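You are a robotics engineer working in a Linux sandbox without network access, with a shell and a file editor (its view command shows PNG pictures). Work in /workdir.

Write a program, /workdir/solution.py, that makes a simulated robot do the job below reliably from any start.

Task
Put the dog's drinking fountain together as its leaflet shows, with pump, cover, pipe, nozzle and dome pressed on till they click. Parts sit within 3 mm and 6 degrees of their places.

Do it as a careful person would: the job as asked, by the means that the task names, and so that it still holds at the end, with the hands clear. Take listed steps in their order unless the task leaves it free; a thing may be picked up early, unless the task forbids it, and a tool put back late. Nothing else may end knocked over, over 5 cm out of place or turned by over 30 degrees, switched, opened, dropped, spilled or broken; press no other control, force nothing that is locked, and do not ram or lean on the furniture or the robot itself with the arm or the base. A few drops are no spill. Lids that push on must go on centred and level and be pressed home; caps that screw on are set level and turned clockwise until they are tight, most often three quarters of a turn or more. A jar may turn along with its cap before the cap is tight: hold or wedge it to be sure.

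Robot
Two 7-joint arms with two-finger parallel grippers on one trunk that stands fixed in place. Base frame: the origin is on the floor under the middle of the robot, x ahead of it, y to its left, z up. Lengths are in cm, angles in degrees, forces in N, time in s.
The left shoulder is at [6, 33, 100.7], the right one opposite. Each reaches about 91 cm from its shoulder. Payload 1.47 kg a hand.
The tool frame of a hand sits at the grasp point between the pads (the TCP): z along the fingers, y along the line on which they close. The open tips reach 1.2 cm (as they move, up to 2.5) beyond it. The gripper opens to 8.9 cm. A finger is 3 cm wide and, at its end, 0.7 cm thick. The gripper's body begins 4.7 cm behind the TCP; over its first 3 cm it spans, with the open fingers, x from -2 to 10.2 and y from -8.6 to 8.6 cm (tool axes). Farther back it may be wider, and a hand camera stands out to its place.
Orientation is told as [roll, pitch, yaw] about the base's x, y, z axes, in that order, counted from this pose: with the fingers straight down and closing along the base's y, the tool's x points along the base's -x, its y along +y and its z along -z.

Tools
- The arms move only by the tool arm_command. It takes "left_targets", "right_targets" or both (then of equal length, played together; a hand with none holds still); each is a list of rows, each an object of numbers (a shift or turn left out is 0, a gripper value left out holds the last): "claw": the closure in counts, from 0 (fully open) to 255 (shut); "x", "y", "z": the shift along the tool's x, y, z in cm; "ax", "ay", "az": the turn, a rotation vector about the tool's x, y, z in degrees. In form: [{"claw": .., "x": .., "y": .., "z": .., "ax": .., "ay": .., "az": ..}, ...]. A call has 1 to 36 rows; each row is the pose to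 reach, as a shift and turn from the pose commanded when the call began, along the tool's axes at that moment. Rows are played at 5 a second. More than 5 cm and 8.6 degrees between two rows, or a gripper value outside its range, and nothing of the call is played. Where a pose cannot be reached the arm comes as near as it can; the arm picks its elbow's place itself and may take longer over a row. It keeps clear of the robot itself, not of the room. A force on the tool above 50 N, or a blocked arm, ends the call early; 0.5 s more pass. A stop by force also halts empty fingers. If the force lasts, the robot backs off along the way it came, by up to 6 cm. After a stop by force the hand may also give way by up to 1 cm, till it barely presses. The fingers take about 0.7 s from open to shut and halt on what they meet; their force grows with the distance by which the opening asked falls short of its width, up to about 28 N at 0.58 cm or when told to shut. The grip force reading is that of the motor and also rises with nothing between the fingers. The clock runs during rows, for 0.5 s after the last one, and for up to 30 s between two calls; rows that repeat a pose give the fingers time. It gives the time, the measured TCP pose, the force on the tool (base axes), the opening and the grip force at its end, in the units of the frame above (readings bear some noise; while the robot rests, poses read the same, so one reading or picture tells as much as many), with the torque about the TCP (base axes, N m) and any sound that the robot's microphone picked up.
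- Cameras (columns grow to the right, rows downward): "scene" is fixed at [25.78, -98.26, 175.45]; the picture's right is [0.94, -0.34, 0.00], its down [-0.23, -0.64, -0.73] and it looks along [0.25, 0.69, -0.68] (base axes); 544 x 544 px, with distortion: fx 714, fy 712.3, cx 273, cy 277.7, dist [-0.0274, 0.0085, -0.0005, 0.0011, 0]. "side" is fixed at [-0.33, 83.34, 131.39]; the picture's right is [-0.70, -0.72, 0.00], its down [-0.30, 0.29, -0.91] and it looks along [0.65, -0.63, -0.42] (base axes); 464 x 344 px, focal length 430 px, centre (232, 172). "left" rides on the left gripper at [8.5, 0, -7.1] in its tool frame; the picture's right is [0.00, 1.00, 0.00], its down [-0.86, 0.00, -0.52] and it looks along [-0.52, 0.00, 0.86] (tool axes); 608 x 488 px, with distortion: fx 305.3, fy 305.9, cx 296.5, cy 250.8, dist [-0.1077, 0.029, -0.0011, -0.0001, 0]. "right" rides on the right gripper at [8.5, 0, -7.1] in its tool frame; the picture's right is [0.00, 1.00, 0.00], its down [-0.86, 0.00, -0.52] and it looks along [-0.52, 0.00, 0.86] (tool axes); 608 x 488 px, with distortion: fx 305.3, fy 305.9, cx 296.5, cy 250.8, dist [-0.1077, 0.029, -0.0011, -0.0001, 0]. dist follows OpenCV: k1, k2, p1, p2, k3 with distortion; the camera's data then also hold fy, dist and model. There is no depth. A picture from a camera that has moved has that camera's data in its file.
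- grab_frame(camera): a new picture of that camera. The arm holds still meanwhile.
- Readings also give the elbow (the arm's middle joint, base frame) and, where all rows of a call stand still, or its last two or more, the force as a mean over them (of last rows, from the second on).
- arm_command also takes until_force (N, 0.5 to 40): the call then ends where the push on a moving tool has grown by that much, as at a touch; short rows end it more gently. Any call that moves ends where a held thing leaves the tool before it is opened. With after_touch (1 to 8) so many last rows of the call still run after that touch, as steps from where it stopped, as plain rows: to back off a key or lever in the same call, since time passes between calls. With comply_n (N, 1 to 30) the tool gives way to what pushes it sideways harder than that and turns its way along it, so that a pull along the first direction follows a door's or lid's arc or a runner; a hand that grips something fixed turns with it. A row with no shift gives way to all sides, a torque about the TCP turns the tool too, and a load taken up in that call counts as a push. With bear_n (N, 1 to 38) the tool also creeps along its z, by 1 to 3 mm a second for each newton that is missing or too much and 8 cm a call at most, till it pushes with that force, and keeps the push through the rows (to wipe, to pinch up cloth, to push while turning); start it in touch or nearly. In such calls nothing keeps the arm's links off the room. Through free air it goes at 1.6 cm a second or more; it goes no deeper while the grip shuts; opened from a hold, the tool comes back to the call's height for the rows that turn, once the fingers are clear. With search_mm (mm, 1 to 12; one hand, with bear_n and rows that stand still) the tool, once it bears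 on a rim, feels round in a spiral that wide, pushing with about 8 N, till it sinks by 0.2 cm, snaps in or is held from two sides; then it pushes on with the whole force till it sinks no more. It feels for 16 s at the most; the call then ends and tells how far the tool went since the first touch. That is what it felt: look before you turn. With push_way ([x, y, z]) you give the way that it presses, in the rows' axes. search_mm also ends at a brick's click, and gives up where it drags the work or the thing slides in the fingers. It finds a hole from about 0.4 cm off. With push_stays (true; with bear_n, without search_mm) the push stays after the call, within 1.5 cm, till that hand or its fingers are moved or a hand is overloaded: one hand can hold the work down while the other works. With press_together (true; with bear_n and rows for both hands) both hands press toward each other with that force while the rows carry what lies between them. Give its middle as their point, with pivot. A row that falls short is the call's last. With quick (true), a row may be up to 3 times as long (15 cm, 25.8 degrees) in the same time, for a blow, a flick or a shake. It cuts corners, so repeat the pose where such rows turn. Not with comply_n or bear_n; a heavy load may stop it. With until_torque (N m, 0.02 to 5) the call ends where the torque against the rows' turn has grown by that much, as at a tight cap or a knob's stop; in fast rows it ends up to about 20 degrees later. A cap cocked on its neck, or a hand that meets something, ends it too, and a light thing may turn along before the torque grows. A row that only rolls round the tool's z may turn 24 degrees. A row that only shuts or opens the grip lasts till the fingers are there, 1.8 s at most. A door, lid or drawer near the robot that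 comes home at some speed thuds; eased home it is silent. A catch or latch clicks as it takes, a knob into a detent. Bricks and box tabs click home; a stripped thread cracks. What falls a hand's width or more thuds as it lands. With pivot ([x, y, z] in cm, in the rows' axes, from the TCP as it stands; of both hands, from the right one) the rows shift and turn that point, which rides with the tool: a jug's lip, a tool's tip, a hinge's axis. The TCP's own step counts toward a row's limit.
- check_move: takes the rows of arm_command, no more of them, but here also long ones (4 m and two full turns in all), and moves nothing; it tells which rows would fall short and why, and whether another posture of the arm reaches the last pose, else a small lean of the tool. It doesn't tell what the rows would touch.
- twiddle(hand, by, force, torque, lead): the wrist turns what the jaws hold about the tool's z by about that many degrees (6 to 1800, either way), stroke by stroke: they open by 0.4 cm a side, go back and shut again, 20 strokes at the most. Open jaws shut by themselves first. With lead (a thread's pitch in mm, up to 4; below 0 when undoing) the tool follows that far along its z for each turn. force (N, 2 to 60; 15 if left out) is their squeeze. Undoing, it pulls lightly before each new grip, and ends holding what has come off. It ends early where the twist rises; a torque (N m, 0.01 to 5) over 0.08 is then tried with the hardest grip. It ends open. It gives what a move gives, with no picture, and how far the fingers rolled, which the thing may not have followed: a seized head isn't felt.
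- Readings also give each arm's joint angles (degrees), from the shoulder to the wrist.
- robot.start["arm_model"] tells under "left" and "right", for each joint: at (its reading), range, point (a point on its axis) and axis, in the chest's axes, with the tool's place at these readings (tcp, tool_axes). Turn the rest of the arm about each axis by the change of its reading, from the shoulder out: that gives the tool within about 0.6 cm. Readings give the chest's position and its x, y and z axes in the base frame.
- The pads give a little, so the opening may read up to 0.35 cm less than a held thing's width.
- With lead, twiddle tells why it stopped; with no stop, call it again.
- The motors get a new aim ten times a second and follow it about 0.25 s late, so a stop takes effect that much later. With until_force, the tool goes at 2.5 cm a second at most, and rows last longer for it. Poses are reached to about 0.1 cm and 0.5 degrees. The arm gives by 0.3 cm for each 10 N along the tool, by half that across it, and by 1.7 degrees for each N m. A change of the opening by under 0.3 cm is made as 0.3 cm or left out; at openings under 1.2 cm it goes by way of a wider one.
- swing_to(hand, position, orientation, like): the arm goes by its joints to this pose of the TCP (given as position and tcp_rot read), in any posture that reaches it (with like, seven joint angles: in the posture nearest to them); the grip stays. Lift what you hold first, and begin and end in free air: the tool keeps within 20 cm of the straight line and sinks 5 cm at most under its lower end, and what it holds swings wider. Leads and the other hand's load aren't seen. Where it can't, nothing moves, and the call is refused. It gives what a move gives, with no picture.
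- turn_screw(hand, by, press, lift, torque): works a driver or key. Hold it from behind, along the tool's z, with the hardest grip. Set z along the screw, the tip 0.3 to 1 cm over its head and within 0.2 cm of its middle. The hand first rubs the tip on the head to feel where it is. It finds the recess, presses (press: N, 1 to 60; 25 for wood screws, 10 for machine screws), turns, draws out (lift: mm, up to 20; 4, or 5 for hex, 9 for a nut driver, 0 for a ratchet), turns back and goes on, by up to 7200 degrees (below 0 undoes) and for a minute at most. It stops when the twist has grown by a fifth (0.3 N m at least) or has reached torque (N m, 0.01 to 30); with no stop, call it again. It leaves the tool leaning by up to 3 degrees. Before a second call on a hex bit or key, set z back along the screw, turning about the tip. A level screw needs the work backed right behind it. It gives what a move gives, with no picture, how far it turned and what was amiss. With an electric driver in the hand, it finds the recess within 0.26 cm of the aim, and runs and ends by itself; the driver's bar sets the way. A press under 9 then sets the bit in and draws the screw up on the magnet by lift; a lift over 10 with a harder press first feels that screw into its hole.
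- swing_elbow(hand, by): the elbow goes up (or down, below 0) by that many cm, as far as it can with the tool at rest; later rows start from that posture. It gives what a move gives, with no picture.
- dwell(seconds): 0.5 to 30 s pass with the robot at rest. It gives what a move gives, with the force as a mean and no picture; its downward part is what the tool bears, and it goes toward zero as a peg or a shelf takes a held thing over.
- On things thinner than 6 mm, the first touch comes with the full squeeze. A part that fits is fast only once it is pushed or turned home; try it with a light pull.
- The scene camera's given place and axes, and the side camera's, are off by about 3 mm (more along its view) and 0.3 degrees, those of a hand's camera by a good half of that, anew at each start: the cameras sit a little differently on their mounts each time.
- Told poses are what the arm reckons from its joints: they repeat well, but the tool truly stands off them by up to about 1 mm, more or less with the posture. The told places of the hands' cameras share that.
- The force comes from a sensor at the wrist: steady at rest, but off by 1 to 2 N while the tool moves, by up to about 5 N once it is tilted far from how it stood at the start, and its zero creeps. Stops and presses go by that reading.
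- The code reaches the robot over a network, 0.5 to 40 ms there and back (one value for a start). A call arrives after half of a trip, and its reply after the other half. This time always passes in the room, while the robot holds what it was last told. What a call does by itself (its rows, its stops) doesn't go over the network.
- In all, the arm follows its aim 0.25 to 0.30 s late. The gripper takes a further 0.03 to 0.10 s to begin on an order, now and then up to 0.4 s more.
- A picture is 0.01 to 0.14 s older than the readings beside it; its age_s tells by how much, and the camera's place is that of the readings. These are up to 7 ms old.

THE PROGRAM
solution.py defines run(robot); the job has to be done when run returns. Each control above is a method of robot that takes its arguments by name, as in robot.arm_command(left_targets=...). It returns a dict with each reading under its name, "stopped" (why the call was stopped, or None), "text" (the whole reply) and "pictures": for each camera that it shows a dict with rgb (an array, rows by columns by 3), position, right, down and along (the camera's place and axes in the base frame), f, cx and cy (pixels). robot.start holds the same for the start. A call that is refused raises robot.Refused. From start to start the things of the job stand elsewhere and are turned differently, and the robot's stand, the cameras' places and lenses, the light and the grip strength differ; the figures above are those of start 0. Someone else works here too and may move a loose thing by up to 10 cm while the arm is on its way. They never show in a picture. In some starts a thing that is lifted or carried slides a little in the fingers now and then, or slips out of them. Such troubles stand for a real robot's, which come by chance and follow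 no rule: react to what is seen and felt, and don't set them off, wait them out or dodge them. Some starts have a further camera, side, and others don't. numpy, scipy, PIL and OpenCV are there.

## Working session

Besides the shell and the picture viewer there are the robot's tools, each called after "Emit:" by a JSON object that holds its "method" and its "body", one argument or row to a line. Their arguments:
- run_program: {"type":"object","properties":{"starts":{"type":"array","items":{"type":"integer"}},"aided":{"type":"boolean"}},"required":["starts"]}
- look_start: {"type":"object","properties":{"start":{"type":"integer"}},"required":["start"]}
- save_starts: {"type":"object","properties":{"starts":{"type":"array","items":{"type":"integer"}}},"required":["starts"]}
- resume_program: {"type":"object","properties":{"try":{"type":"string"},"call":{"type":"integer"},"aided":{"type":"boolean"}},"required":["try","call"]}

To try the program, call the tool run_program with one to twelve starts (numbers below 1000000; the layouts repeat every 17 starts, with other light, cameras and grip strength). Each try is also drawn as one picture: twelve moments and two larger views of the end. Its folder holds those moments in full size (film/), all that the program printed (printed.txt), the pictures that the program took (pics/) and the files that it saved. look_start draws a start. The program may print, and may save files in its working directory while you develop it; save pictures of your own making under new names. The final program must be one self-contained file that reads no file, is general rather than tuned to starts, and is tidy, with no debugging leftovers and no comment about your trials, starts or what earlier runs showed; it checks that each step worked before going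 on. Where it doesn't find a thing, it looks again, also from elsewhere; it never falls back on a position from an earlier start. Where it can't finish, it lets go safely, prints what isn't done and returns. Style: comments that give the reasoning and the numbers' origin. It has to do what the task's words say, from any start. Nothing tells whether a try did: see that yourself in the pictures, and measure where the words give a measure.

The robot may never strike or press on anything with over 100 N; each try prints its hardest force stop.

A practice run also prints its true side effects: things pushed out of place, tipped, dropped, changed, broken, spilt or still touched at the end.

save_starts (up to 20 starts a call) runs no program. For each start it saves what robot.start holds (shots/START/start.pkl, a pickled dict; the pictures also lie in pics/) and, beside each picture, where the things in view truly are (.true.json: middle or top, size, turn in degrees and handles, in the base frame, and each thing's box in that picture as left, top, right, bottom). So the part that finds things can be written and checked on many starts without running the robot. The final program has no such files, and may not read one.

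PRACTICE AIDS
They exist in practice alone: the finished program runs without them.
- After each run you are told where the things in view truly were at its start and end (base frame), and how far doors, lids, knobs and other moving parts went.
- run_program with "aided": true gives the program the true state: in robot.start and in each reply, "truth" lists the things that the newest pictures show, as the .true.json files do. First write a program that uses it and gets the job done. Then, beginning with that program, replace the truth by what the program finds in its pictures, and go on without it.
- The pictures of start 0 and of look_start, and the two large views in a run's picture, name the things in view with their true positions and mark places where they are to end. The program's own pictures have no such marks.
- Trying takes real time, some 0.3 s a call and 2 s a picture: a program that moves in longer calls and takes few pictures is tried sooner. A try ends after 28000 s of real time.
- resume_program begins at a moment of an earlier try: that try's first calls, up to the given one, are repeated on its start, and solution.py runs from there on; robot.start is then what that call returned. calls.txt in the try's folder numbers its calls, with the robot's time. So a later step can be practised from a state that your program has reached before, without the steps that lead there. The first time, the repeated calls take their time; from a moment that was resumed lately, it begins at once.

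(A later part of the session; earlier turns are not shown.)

View /workdir/tmp/o.png

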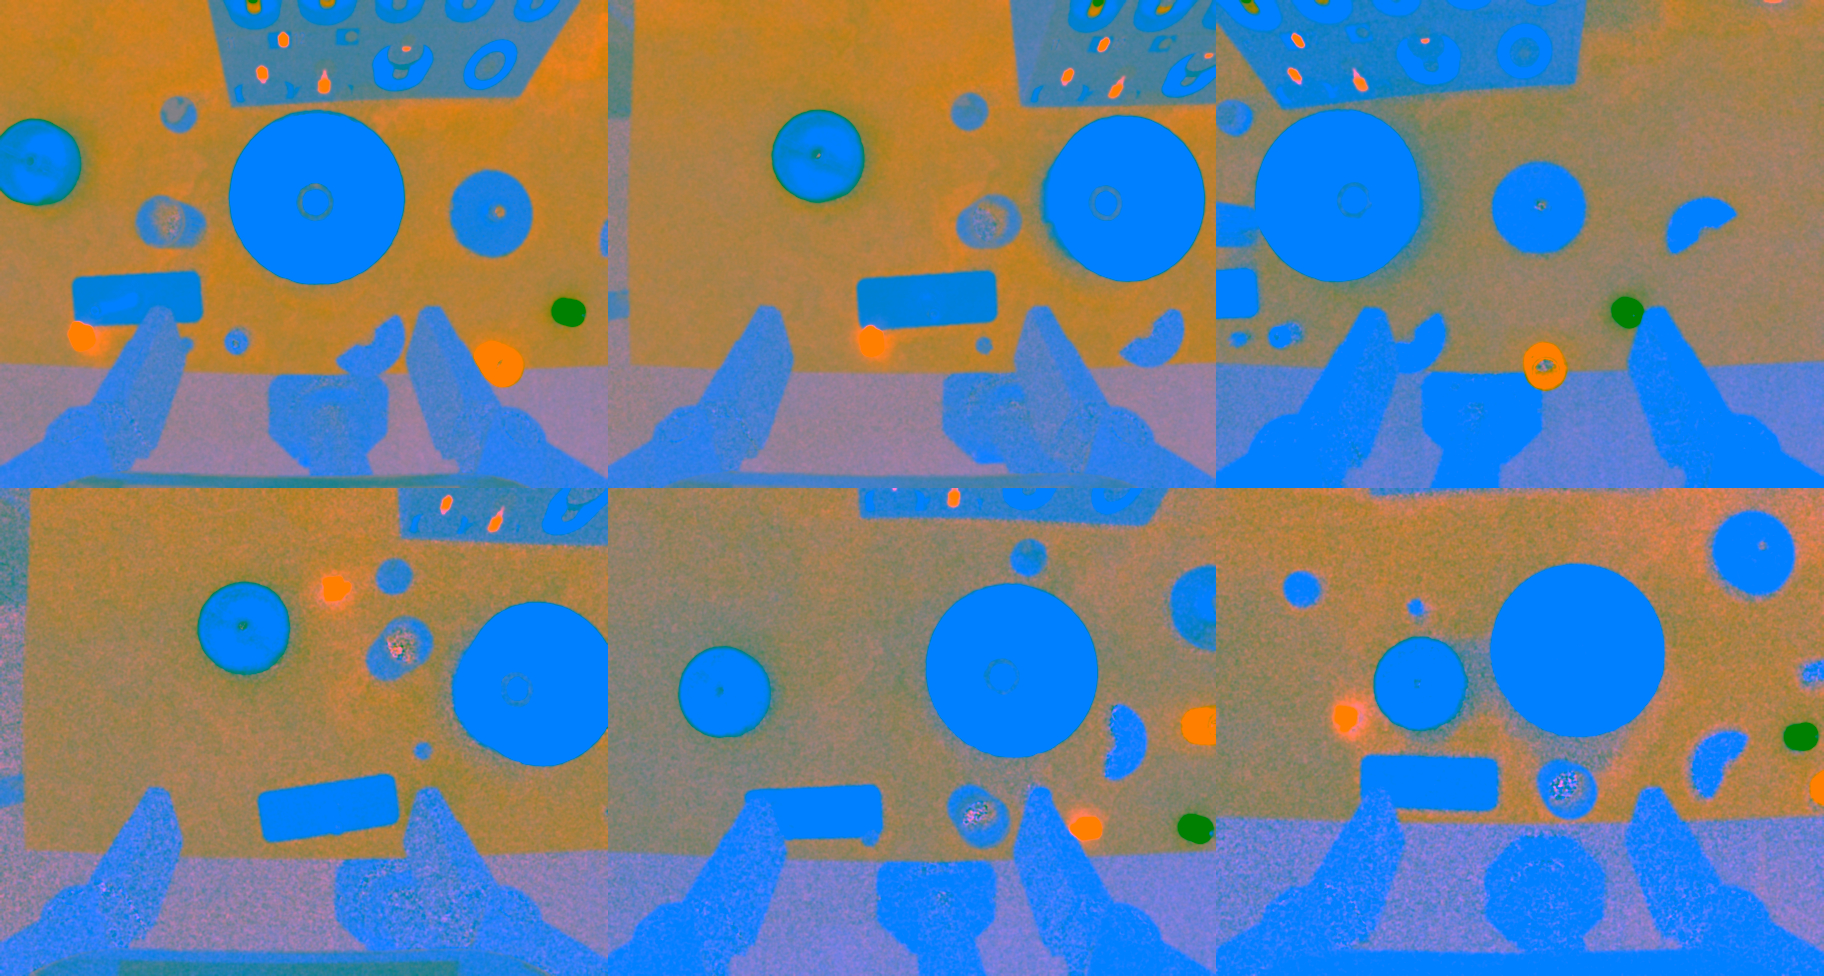

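```bash
cd /workdir; ls; wc -l src/*; cat src/a_geometry.py
```

```text
pics
runs
shots
solution.py
src
start0
tmp
  236 src/a_geometry.py
  112 src/b_parts.py
  179 src/c_vision.py
  209 src/d_scene.py
  736 total
import itertools
from dataclasses import dataclass, field

import cv2
import numpy as np
from scipy import ndimage
from scipy.spatial.transform import Rotation

# ---------------------------------------------------------------------------------------------
# Poses are 4 x 4 matrices in the base frame; lengths are in cm and angles in degrees.
# ---------------------------------------------------------------------------------------------

X, Y, Z = np.eye(3)


def shift(*by):
    pose = np.eye(4)
    pose[:3, 3] = by
    return pose


def turn(vector):
    """The rotation about `vector` by its length."""
    pose = np.eye(4)
    pose[:3, :3] = Rotation.from_rotvec(vector, degrees=True).as_matrix()
    return pose


def place_of(pose):
    return pose[:3, 3]


def carry(pose, points):
    return points @ pose[:3, :3].T + pose[:3, 3]


def inverse(pose):
    return np.linalg.inv(pose)


def rotation_of(pose):
    return Rotation.from_matrix(pose[:3, :3]).as_rotvec(degrees=True)


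def length(vectors):
    return np.linalg.norm(vectors, axis=-1)


def unit(vectors):
    return vectors / np.maximum(length(vectors), 1e-9)[..., None]


def apart(a, b):
    """The level distance between two places."""
    return length(np.asarray(a)[..., :2] - np.asarray(b)[..., :2])


def bearing(vector):
    return np.degrees(np.arctan2(vector[1], vector[0]))


def heading(angle):
    return np.array([np.cos(np.radians(angle)), np.sin(np.radians(angle)), 0.0])


def wrap(angle, period=360):
    return (angle + period / 2) % period - period / 2


def angle_between(a, b):
    return np.degrees(np.arccos(np.clip(unit(a) @ unit(b), -1, 1)))


def tipping(a, b):
    """The smallest rotation that takes direction a to direction b."""
    return turn(unit(np.cross(a, b)) * angle_between(a, b))


def arc(radius, first, last, count):
    return [tuple(radius * heading(a)[:2]) for a in np.linspace(first, last, count)]


def rounded(width, depth, radius):
    """The outline of a rectangle about the origin, with rounded corners."""
    inner = np.array([width, depth]) / 2 - radius
    return [tuple(inner * np.sign(heading(a + 45)[:2]) + point)
            for a in range(0, 360, 90) for point in arc(radius, a, a + 90, 4)]


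# ---------------------------------------------------------------------------------------------
# Solids. Each tells what lies inside it, which edges an eye sees on it, and points of its skin.
# ---------------------------------------------------------------------------------------------

class Outline:
    """A counter-clockwise polygon from which a solid is swept."""
    CELL = 0.02

    def __init__(self, corners):
        self.corners = np.array(corners, float)
        self.sides = np.roll(self.corners, -1, 0) - self.corners
        self.normals = unit(self.sides)[:, ::-1] * [1, -1]
        before, after = unit(np.roll(self.sides, 1, 0)), unit(self.sides)
        self.bends = np.degrees(np.arctan2(before[:, 0] * after[:, 1] - before[:, 1] * after[:, 0],
                                           (before * after).sum(1)))
        self.origin = self.corners.min(0) - 5 * self.CELL
        cells = np.round((self.corners - self.origin) / self.CELL).astype(np.int32)
        filled = cv2.fillPoly(np.zeros(cells.max(0)[::-1] + 5, np.uint8), [cells], 1)
        # Shrunk a little, so that a line of sight may graze the solid.
        self.filled = cv2.erode(filled, np.ones((5, 5), np.uint8)) > 0

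    def holds(self, a, b):
        rows, columns = self.filled.shape
        return self.filled[np.clip(((b - self.origin[1]) / self.CELL + 0.5).astype(int), 0, rows - 1),
                           np.clip(((a - self.origin[0]) / self.CELL + 0.5).astype(int), 0, columns - 1)]

    def walk(self, step):
        """Points along the outline, and the side that each lies on."""
        counts = np.ceil(length(self.sides) / step).astype(int)
        side = np.repeat(np.arange(len(counts)), counts)
        share = np.concatenate([(np.arange(n) + 0.5) / n for n in counts])
        return self.corners[side] + share[:, None] * self.sides[side], side


class Solid:
    """Its ridges are rows of: point, direction, and the normals of the two faces that meet."""
    STEP = 0.3

    def edges(self, eye):
        """Points and directions of the edges that face the eye, and which are contours."""
        points, directions, first, second = self.ridges.transpose(1, 0, 2)
        facing = [((eye - points) * normals).sum(1) > 0 for normals in (first, second)]
        contour = facing[0] != facing[1]
        shown = contour | facing[0] & ((first * second).sum(1) < 0.7)
        return points[shown], directions[shown], contour[shown]


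class Lathe(Solid):
    """An outline of (radius, height) corners swept round the z axis."""

    def __init__(self, *corners):
        self.outline = outline = Outline(corners)
        self.ridges = np.concatenate([
            np.stack([self.ring(corner, radius), self.ring(None, radius),
                      self.ring(outline.normals[k - 1], radius), self.ring(outline.normals[k], radius)], 1)
            for k, corner in enumerate(outline.corners) for radius in corner[:1]
            if radius > 0 and outline.bends[k] > 0])
        points, side = outline.walk(self.STEP)
        self.skin, self.normals = (
            np.concatenate([self.ring(v, r) for v, r in zip(vectors, points[:, 0]) if r > 0])
            for vectors in (points, outline.normals[side]))
        steep = (outline.normals[side, 0] > 0.1) & (points[:, 0] > 0)
        self.walls = points[steep], unit(outline.sides)[side[steep]], outline.normals[side[steep]]

    def ring(self, vector, radius):
        """A (radial, upward) vector, or the tangent, at even steps round a circle."""
        count = max(24, int(2 * np.pi * radius / self.STEP))
        angles = np.arange(count) * 2 * np.pi / count
        return self.swept((1, 0), angles + np.pi / 2) if vector is None else self.swept(vector, angles)

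    @staticmethod
    def swept(vector, angles):
        radial, upward = np.transpose(vector)
        return np.stack([radial * np.cos(angles), radial * np.sin(angles), upward + 0 * angles], 1)

    def holds(self, points):
        return self.outline.holds(np.hypot(points[..., 0], points[..., 1]), points[..., 2])

    def edges(self, eye):
        """Adds the lines along which the sight grazes the round walls."""
        points, sides, normals = self.walls
        cosine = (points[:, 0] - normals[:, 1] / normals[:, 0] * (eye[2] - points[:, 1])) / (length(eye[:2]) + 1e-6)
        grazed = np.abs(cosine) < 1
        found = [super().edges(eye)]
        for sign in (-1, 1):
            angles = np.radians(bearing(eye)) + sign * np.arccos(cosine[grazed])
            found.append((self.swept(points[grazed], angles), self.swept(sides[grazed], angles), grazed[grazed]))
        return tuple(np.concatenate(column) for column in zip(*found))


class Prism(Solid):
    """An outline of (x, y) corners drawn up from one height to another."""

    def __init__(self, corners, bottom, top):
        self.outline = outline = Outline(corners)
        self.bottom, self.top = bottom, top
        points, side = outline.walk(self.STEP)
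        normals, directions = (np.c_[v, np.zeros(len(v))] for v in (outline.normals, unit(outline.sides)))
        heights = np.arange(bottom + self.STEP / 2, top, self.STEP)
        grid = np.mgrid[tuple(slice(low + self.STEP / 2, high, self.STEP) for low, high in
                              zip(outline.corners.min(0), outline.corners.max(0)))].reshape(2, -1).T
        ends = ((bottom, -Z), (top, Z))
        self.ridges = np.array(
            [[(*p, z), directions[k], normals[k], up] for z, up in ends for p, k in zip(points, side)]
            + [[(*outline.corners[k], z), Z, normals[k - 1], normals[k]]
               for k in np.flatnonzero(outline.bends > 0) for z in heights])
        self.skin, self.normals = np.array(
            [[(*p, z), up] for z, up in ends for p in grid[outline.holds(*grid.T)]]
            + [[(*p, z), normals[k]] for z in heights for p, k in zip(points, side)]).transpose(1, 0, 2)

    def holds(self, points):
        return (self.outline.holds(points[..., 0], points[..., 1])
                & (points[..., 2] > self.bottom + 0.04) & (points[..., 2] < self.top - 0.04))


def tube(inner, outer, bottom, top):
    return Lathe((inner, bottom), (outer, bottom), (outer, top), (inner, top))


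class Body:
    """Solids that move as one. Its own frame has the origin under its foot and z up."""

    def __init__(self, *solids):
        self.solids = solids
        # Shuffled, so that the first few points stand for all.
        skin = np.concatenate([np.c_[solid.skin, solid.normals] for solid in solids])
        self.skin, self.normals = np.hsplit(np.random.default_rng(0).permutation(skin), 2)
        self.corners = np.concatenate([s.ridges[:, 0] for s in solids])
        self.height = self.corners[:, 2].max()
        self.radius = length(self.corners[:, :2]).max()
        self.middle = (self.corners.min(0) + self.corners.max(0)) / 2
        self.reach = length(self.corners - self.middle).max()

    def edges(self, eye):
        return tuple(np.concatenate(column) for column in zip(*(s.edges(eye) for s in self.solids)))

    def hides(self, points, eye):
        """Which points the body hides from the eye: the sight lines are followed through it."""
        ways = unit(eye - points)
        nearest = ((self.middle - points) * ways).sum(1)
        passing = (length(points + nearest[:, None] * ways - self.middle) < self.reach) & (nearest > -self.reach)
        steps = np.maximum(nearest[passing, None] + np.arange(-self.reach, self.reach, 0.15), 0.1)
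        samples = points[passing, None] + steps[..., None] * ways[passing, None]
        hidden = np.zeros(len(points), bool)
        for solid in self.solids:
            hidden[passing] |= solid.holds(samples).any(1)
        return hidden
```

```bash
cd /workdir; cat src/b_parts.py; cat src/c_vision.py
```

```text
# ---------------------------------------------------------------------------------------------
# The fountain's parts. All sizes are those of the product, as measured on the parts themselves.
# ---------------------------------------------------------------------------------------------

@dataclass(frozen=True, eq=False)
class Kind:
    name: str
    colour: str
    body: Body
    seat: float = 0.0       # height of its foot over the basin's foot when it is in place
    wall: tuple = ()        # the round wall that the fingers take: radius, lowest and highest usable height
    entry: float = 0.0      # how far it travels along what guides it before it is home
    clicks: bool = False
    repeat: int = 0         # it looks the same after this turn about its axis; 0 for round things
    reversible: bool = False
    rolls: bool = False     # it can come to rest on its side
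    clarity: float = 1.0    # how well its edges show, against those of a plain ring


def bar(first, last, width, angle, bottom, top):
    """A thin upright wall along a radius."""
    along, across = heading(angle)[:2], heading(angle + 90)[:2] * width / 2
    return Prism([first * along - across, last * along - across, last * along + across, first * along + across],
                 bottom, top)


BASIN = Kind("basin", "blue", Body(
    Lathe((0, 0), (9.0, 0), (10.35, 6.3), (9.9, 6.3), (8.6, 0.6), (0, 0.6)), tube(1.75, 2.6, 0.3, 1.6)))
STAND_TOP = 0.8
STAND = Kind("peg stand", "pale", Body(
    Prism(rounded(19, 7, 1.0), 0, STAND_TOP), Lathe((0, 0.4), (0.5, 0.4), (0.5, 3.8), (0, 3.8))), repeat=180)
PUMP = Kind("pump", "black", Body(
    Lathe((0, 0), (1.7, 0), (1.7, 2.5), (1.4, 2.5), (1.4, 3.2), (0.78, 3.2), (0.78, 1.5), (0, 1.5))),
    seat=0.6, wall=(1.7, 1.2, 2.5), entry=1.0, clicks=True, rolls=True)
IMPELLER = Kind("impeller", "pale", Body(
    Lathe((0, 0), (0.7, 0), (0.7, 1.7), (1.1, 1.7), (1.1, 1.9), (0, 1.9)),
    *(bar(-1.1, 1.1, 0.15, angle, 1.8, 2.5) for angle in (0, 60, 120))),
    seat=2.2, wall=(1.1, 1.2, 2.5), entry=1.6, repeat=60, rolls=True, clarity=0.5)
COVER = Kind("pump cover", "green", Body(
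    Lathe((1.45, 0), (1.7, 0), (1.7, 2.0), (0.6, 2.0), (0.6, 3.2), (0.36, 3.2), (0.36, 1.7), (1.45, 1.7))),
    seat=3.2, wall=(1.7, 0.4, 2.0), entry=0.6, clicks=True, rolls=True, clarity=0.85)
FOAM = Kind("foam sleeve", "yellow", Body(tube(1.75, 2.6, 0, 3.4)),
            seat=1.6, wall=(2.6, 1.0, 3.4), entry=3.6, reversible=True, rolls=True)
PIPE = Kind("riser pipe", "pale", Body(tube(0.6, 0.9, 0, 8.6)),
            seat=5.2, wall=(0.9, 5.6, 8.6), entry=1.2, clicks=True, reversible=True, rolls=True, clarity=0.85)
TOWER = Kind("slotted tower", "pale", Body(tube(2.7, 3.0, 0, 8.0)),
             seat=0.6, wall=(3.0, 5.8, 8.0), entry=4.4, reversible=True, rolls=True)
HOLDER = Kind("filter holder", "teal", Body(
    Lathe((0.95, 0.8), (2.3, 0.8), (2.3, 0), (2.6, 0), (2.6, 0.8), (5.8, 0.8), (5.8, 3.0), (5.52, 3.0),
          (5.52, 1.1), (1.33, 1.1), (1.33, 3.0), (0.95, 3.0)),
    bar(1.15, 5.65, 0.3, 0, 0.95, 2.8), bar(1.15, 5.65, 0.3, 180, 0.95, 2.8)),
    seat=7.8, wall=(1.33, 1.5, 3.0), entry=5.2, repeat=180)
FILTER = Kind("charcoal filter", "black", Body(
    Prism(arc(5.4, 3.2, 176.8, 19) + arc(1.6, 169.2, 10.8, 7), 0, 1.7)),
    seat=8.9, entry=1.9, repeat=360, reversible=True)
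PLATE = Kind("steel plate", "pale", Body(
    Lathe((0.95, 0.8), (5.9, 0.8), (5.9, 0), (6.2, 0), (6.2, 1.1), (1.5, 1.1), (1.5, 2.4), (0.95, 2.4))),
    seat=10.0, wall=(1.5, 1.3, 2.4), entry=3.0)
NOZZLE = Kind("nozzle", "orange", Body(
    Lathe((0.93, 0), (1.3, 0), (1.3, 2.2), (0.6, 2.2), (0.6, 3.2), (0.3, 3.2), (0.3, 1.2), (0.93, 1.2))),
    seat=12.6, wall=(1.3, 0.3, 2.2), entry=1.2, clicks=True, rolls=True, clarity=0.75)
DOME = Kind("dome", "pale", Body(
    Lathe((0.63, 0), (2.4, 0), (2.4, 1.0), (2.25, 1.4), (1.8, 1.75), (1.0, 2.0), (0, 2.1), (0, 1.1), (0.63, 1.1))),
    seat=14.8, wall=(2.4, 0.25, 1.1), entry=1.0, clicks=True)

# The leaflet's steps 2 to 12; step 1 is the basin, which already stands on the table.
ORDER = (PUMP, IMPELLER, COVER, FOAM, PIPE, TOWER, HOLDER, FILTER, FILTER, PLATE, NOZZLE, DOME)


@dataclass(eq=False)
class Thing:
    kind: Kind
    pose: np.ndarray
    score: float = 0.0

    @property
    def middle(self):
        return carry(self.pose, self.kind.body.middle)

    @property
    def axis(self):
        return self.pose[:3, 2]


# ---------------------------------------------------------------------------------------------
# The hand, in its tool frame; outlines as measured on the gripper.
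# ---------------------------------------------------------------------------------------------

WIDEST = 8.88
PAD_WIDTH, PAD_LENGTH, PAD_CORNER = 3.1, 4.0, 0.5
PAD = Body(Prism(np.array(rounded(PAD_WIDTH, PAD_LENGTH, PAD_CORNER)) - [0, PAD_LENGTH / 2], 0.2, 0.72),
           Prism(np.array(rounded(2.9, 3.75, 0.35)) - [0, PAD_LENGTH / 2], 0.02, 0.2))
LINKS = Body(Prism([(0.7, -0.9), (0.7, -4.2), (1.35, -4.2), (1.35, -0.9)], -0.95, 0.95),
             Prism([(0.2, -4.0), (0.0, -5.5), (0.2, -7.2), (1.7, -7.2), (1.7, -4.0)], -1.5, 1.5),
             Prism([(1.6, -4.2), (1.6, -7.2), (4.2, -9.0), (5.1, -7.2)], -0.8, 0.8))
PALM = Body(Prism([(-2.0, -4.7), (-3.8, -14), (-3.8, -17), (3.8, -17), (3.2, -5.3), (2.5, -4.7)], -5.4, 5.4),
            Prism([(-5.8, -8.1), (-5.8, -12.5), (-3, -12.5), (-3, -8.1)], -1.9, 1.9))
CAMERA = Body(Prism([(9.3, -6.6), (7.4, -7.8), (3.6, -12), (3.6, -13), (9.2, -10.3), (11.2, -8.9)], -1.5, 1.5))


def tip_of(opening):
    """How far the fingertips reach beyond the TCP: the fingers swing on links."""
    return float(np.interp(opening, [0, 0.8, 1.9, 3.7, 5.4, 7.2, 8.9], [2.4, 2.47, 2.5, 2.43, 2.18, 1.79, 1.2]))


def hand_bodies(opening):
    """The hand's bodies with their poses: first the two pads, last the camera."""
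    fingers = [turn(Z * angle) @ shift(0, -opening / 2, tip_of(opening)) @ turn(X * 90) for angle in (0, 180)]
    return ([(PAD, pose) for pose in fingers] + [(LINKS, pose @ turn(Y * -90)) for pose in fingers]
            + [(PALM, turn(X * 90)), (CAMERA, turn(X * 90))])


# ---------------------------------------------------------------------------------------------
# Pictures, and the fitting of a known shape to their edges.
# ---------------------------------------------------------------------------------------------

class Picture:
    """A hand camera's picture. `mount` corrects the camera's told place, in the tool frame."""

    def __init__(self, data, tool, opening, mount):
        self.tool = tool
        self.rgb = data["rgb"].astype(np.float32)
        self.eye = np.array(data["position"]) + tool[:3, :3] @ mount
        self.axes = np.array([data["right"], data["down"], data["along"]])
        self.focal = np.array([data["f"], data.get("fy", data["f"])])
        self.centre = np.array([data["cx"], data["cy"]])
        self.distortion = np.array(data.get("dist", np.zeros(5)), float)
        self.size = np.array(self.rgb.shape[1::-1])
        self.hand = [(body, tool @ pose) for body, pose in hand_bodies(opening)[:-1]]
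        covered = np.max([self.silhouette(body, pose) for body, pose in self.hand], 0)
        self.open_view = 1 - cv2.dilate(covered, np.ones((11, 11), np.uint8)).astype(np.float32)
        # The camera squeezes bright tones; undone, a paint keeps its colour in light and in shade.
        smooth = cv2.GaussianBlur(self.rgb, (0, 0), 0.8)
        self.linear = smooth / (1 - smooth / 400) + 10
        # The square root evens out the edges of black and of white parts.
        self.tones = cv2.GaussianBlur(np.sqrt(self.rgb + 4), (0, 0), 0.6)
        self.fields, self.colours, self.claims = {}, {}, {}
        self.spare = np.ones_like(self.open_view)   # 0 where a known thing accounts for the picture

    def project(self, points):
        seen = (points - self.eye) @ self.axes.T
        # Points far outside the view are kept outside it, where the lens model would fold them back.
        x, y = np.moveaxis(np.clip(seen[..., :2] / np.maximum(seen[..., 2:], 0.1), -1.6, 1.6), -1, 0)
        k1, k2, p1, p2, k3 = self.distortion
        r = x * x + y * y
        gain = 1 + r * (k1 + r * (k2 + r * k3))
        return np.stack([x * gain + 2 * p1 * x * y + p2 * (r + 2 * x * x),
                         y * gain + 2 * p2 * x * y + p1 * (r + 2 * y * y)], -1) * self.focal + self.centre

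    def at_height(self, pixels, height):
        """Where the sight lines of pixels come down to a height."""
        lens = np.array([[self.focal[0], 0, self.centre[0]], [0, self.focal[1], self.centre[1]], [0, 0, 1]])
        flat = cv2.undistortPoints(np.array(pixels, float).reshape(-1, 1, 2), lens, self.distortion)[:, 0]
        ways = np.c_[flat, np.ones(len(flat))] @ self.axes
        return self.eye + ways * (height - self.eye[2]) / np.minimum(ways[:, 2:], -0.05)

    @staticmethod
    def sample(image, pixels):
        """The image between its pixels, and 0 outside it. OpenCV wants the places as a picture too."""
        count = pixels.size // 2
        grid = np.zeros((count // 256 + 1, 256, 2), np.float32)
        grid.reshape(-1, 2)[:count] = pixels.reshape(-1, 2)
        values = cv2.remap(image, grid, None, cv2.INTER_LINEAR).reshape((-1,) + image.shape[2:])
        return values[:count].reshape(pixels.shape[:-1] + image.shape[2:])

    def shows(self, points, others=()):
        """Which points lie in the frame and are hidden neither by the hand nor by other bodies."""
        pixels = self.project(points)
        shown = ((pixels > 3) & (pixels < self.size - 4)).all(1)
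        near_hand = self.sample(self.open_view, pixels) < 0.5
        for bodies, doubtful in ((self.hand, near_hand), (others, True)):
            for body, pose in bodies:
                chosen, back = shown & doubtful, inverse(pose)
                shown[chosen] = ~body.hides(carry(back, points[chosen]), carry(back, self.eye))
        return shown

    def sort_colours(self, table_colour):
        """Marks each pixel's paint. Taken against the table's colour, light and camera drop out."""
        red, green, blue = np.moveaxis(np.log(self.linear / table_colour), 2, 0)
        light, red, blue = (red + green + blue) / 3, red - green, blue - green
        # The table is a warm beige, so white, grey and black things all come out bluish.
        grey = (red > -0.3) & (red < 0.02) & (blue > 0.085) & (blue < 0.48)
        self.colours = {name: mask * self.open_view for name, mask in {
            "table": (red > -0.07) & (red < 0.13) & (blue > -0.22) & (blue < 0.085) & (light > -1.6),
            "pale": grey & (light > -1.0) | (self.rgb > 240).all(2),
            "black": grey & (light < -0.8) | (light < -2.0),
            "blue": (red < -0.22) & (blue > 0.4),
            "teal": (red < -0.5) & (blue > 0.05) & (blue < 0.47),
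            "green": (red < -0.3) & (blue < -0.15),
            "yellow": (red > -0.1) & (red < 0.3) & (blue < -0.3),
            "orange": (red > 0.27) & (blue < -0.05)}.items()}

    def silhouette(self, body, pose):
        """The pixels that a body covers, with its hollows filled."""
        mask = np.zeros(self.size[::-1], np.uint8)
        for solid in body.solids:
            points = carry(pose, solid.ridges[:, 0])
            ahead = points[(points - self.eye) @ self.axes[2] > 2]
            if len(ahead):
                cv2.fillConvexPoly(mask, cv2.convexHull(self.project(ahead).round().astype(np.int32)), 1)
        return mask

    def edge_field(self, blur):
        """Edge strength (0 to 1) times the doubled edge direction, so that mere texture averages out."""
        if blur not in self.fields:
            du, dv = (cv2.Sobel(self.tones, -1, *order) / 8 for order in ((1, 0), (0, 1)))
            doubled = np.dstack([(du * du - dv * dv).sum(2), (2 * du * dv).sum(2)])
            strength = np.sqrt(length(doubled))
            # 0.35 a pixel is about three times the grain.
            doubled *= (1 / (strength * (strength + 0.35) + 1e-6))[..., None]
            self.fields[blur] = cv2.GaussianBlur(doubled, (0, 0), blur)
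        return self.fields[blur]


class Sight:
    """The edges of a body at a pose that one picture can show."""

    def __init__(self, picture, body, pose, others=()):
        self.picture = picture
        points, directions, contour = body.edges(carry(inverse(pose), picture.eye))
        in_sight = ~body.hides(points, carry(inverse(pose), picture.eye))
        shown = in_sight.copy()
        shown[in_sight] = picture.shows(carry(pose, points[in_sight]), others)
        self.share = shown.sum() / max(in_sight.sum(), 1)
        self.points, self.directions = points[shown], directions[shown]
        # A crease between two lit faces of one colour may show faintly or not at all.
        self.weights = np.where(contour[shown], 1.0, 0.5)

    def placed(self, pose):
        """The points, and for each the step in space that is one pixel across its edge."""
        points = carry(pose, self.points)
        ways = points - self.picture.eye
        across = unit(np.cross(self.directions @ pose[:3, :3].T, ways))
        pixels = self.picture.project(points)
        normals = (self.picture.project(points + 0.01 * across) - pixels) / 0.01
        return points, across / length(normals)[:, None], pixels, unit(normals)

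    def match(self, pose, shifts, blur):
        """For each shift of the body, how well the picture's spare edges run along its edges."""
        if len(self.points) == 0:
            return np.zeros(len(shifts))
        points, _, _, normals = self.placed(pose)
        u, v = normals.T
        pixels = self.picture.project(points + shifts[:, None])
        found = self.picture.sample(self.picture.edge_field(blur) * self.picture.spare[..., None], pixels)
        return (found * np.stack([u * u - v * v, 2 * u * v], 1)).sum(2) @ self.weights / self.weights.sum()

    def misses(self, pose, span):
        """For each point: how many pixels across lies the picture's edge, and how clear is it."""
        points, steps, pixels, normals = self.placed(pose)
        offsets = np.arange(-span - 1, span + 1.1, 0.5)
        tones = self.picture.sample(self.picture.tones, pixels[:, None] + offsets[:, None] * normals[:, None])
        slopes, offsets = length(tones[:, 2:] - tones[:, :-2]), offsets[1:-1]
        peaks = (slopes[:, 1:-1] >= slopes[:, :-2]) & (slopes[:, 1:-1] > slopes[:, 2:])
        best = 1 + np.argmax(peaks * np.sqrt(slopes[:, 1:-1]) * np.exp(-(offsets[1:-1] / span) ** 2), 1)
        rows = np.arange(len(best))
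        before, peak, after = (slopes[rows, best + k] for k in (-1, 0, 1))
        misses = offsets[best] + np.clip(0.25 * (after - before) / np.maximum(2 * peak - before - after, 1e-6), -1, 1)
        return points, steps, misses, self.weights * peaks[rows, best - 1] * peak ** 2 / (peak ** 2 + 0.5 ** 2)


def refine(bodies, pictures, freedom, others=(), spans=(5, 3, 2), axes=np.eye(3)):
    """The common motion that lays the bodies' edges on those of the pictures (Gauss-Newton).

    `freedom` is how far they are expected to be off: three shifts and three turns about `axes`.
    """
    motion, moved = np.eye(4), np.zeros(6)
    stiffness = 1 / np.maximum(freedom, 1e-3) ** 2
    for span in spans:
        placed = [(body, motion @ pose) for body, pose in bodies]
        sights = [(Sight(picture, *placed[k], [*placed[:k], *placed[k + 1:], *others]), bodies[k][1])
                  for picture in pictures for k in range(len(bodies))]
        for _ in range(4):
            middle = carry(motion @ bodies[0][1], bodies[0][0].middle)
            normal, pull = np.diag(stiffness), -stiffness * moved
            for sight, pose in sights:
                if len(sight.points) < 8:
                    continue
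                points, steps, misses, weights = sight.misses(motion @ pose, span)
                rates = steps / (steps * steps).sum(1, keepdims=True)
                rates = np.c_[rates @ axes, np.radians(np.cross(points - middle, rates)) @ axes]
                # Neighbouring points err alike: a sight counts as 100 measurements at most, of 1 pixel each.
                weights *= min(1, 100 / len(points)) / (1 + (2 * misses / span) ** 2) ** 2
                normal += rates.T * weights @ rates
                pull += rates.T * weights @ misses
            step = np.linalg.solve(normal, pull)
            moved += step
            motion = shift(*(middle + axes @ step[:3])) @ turn(axes @ step[3:]) @ shift(*-middle) @ motion
    return motion
```

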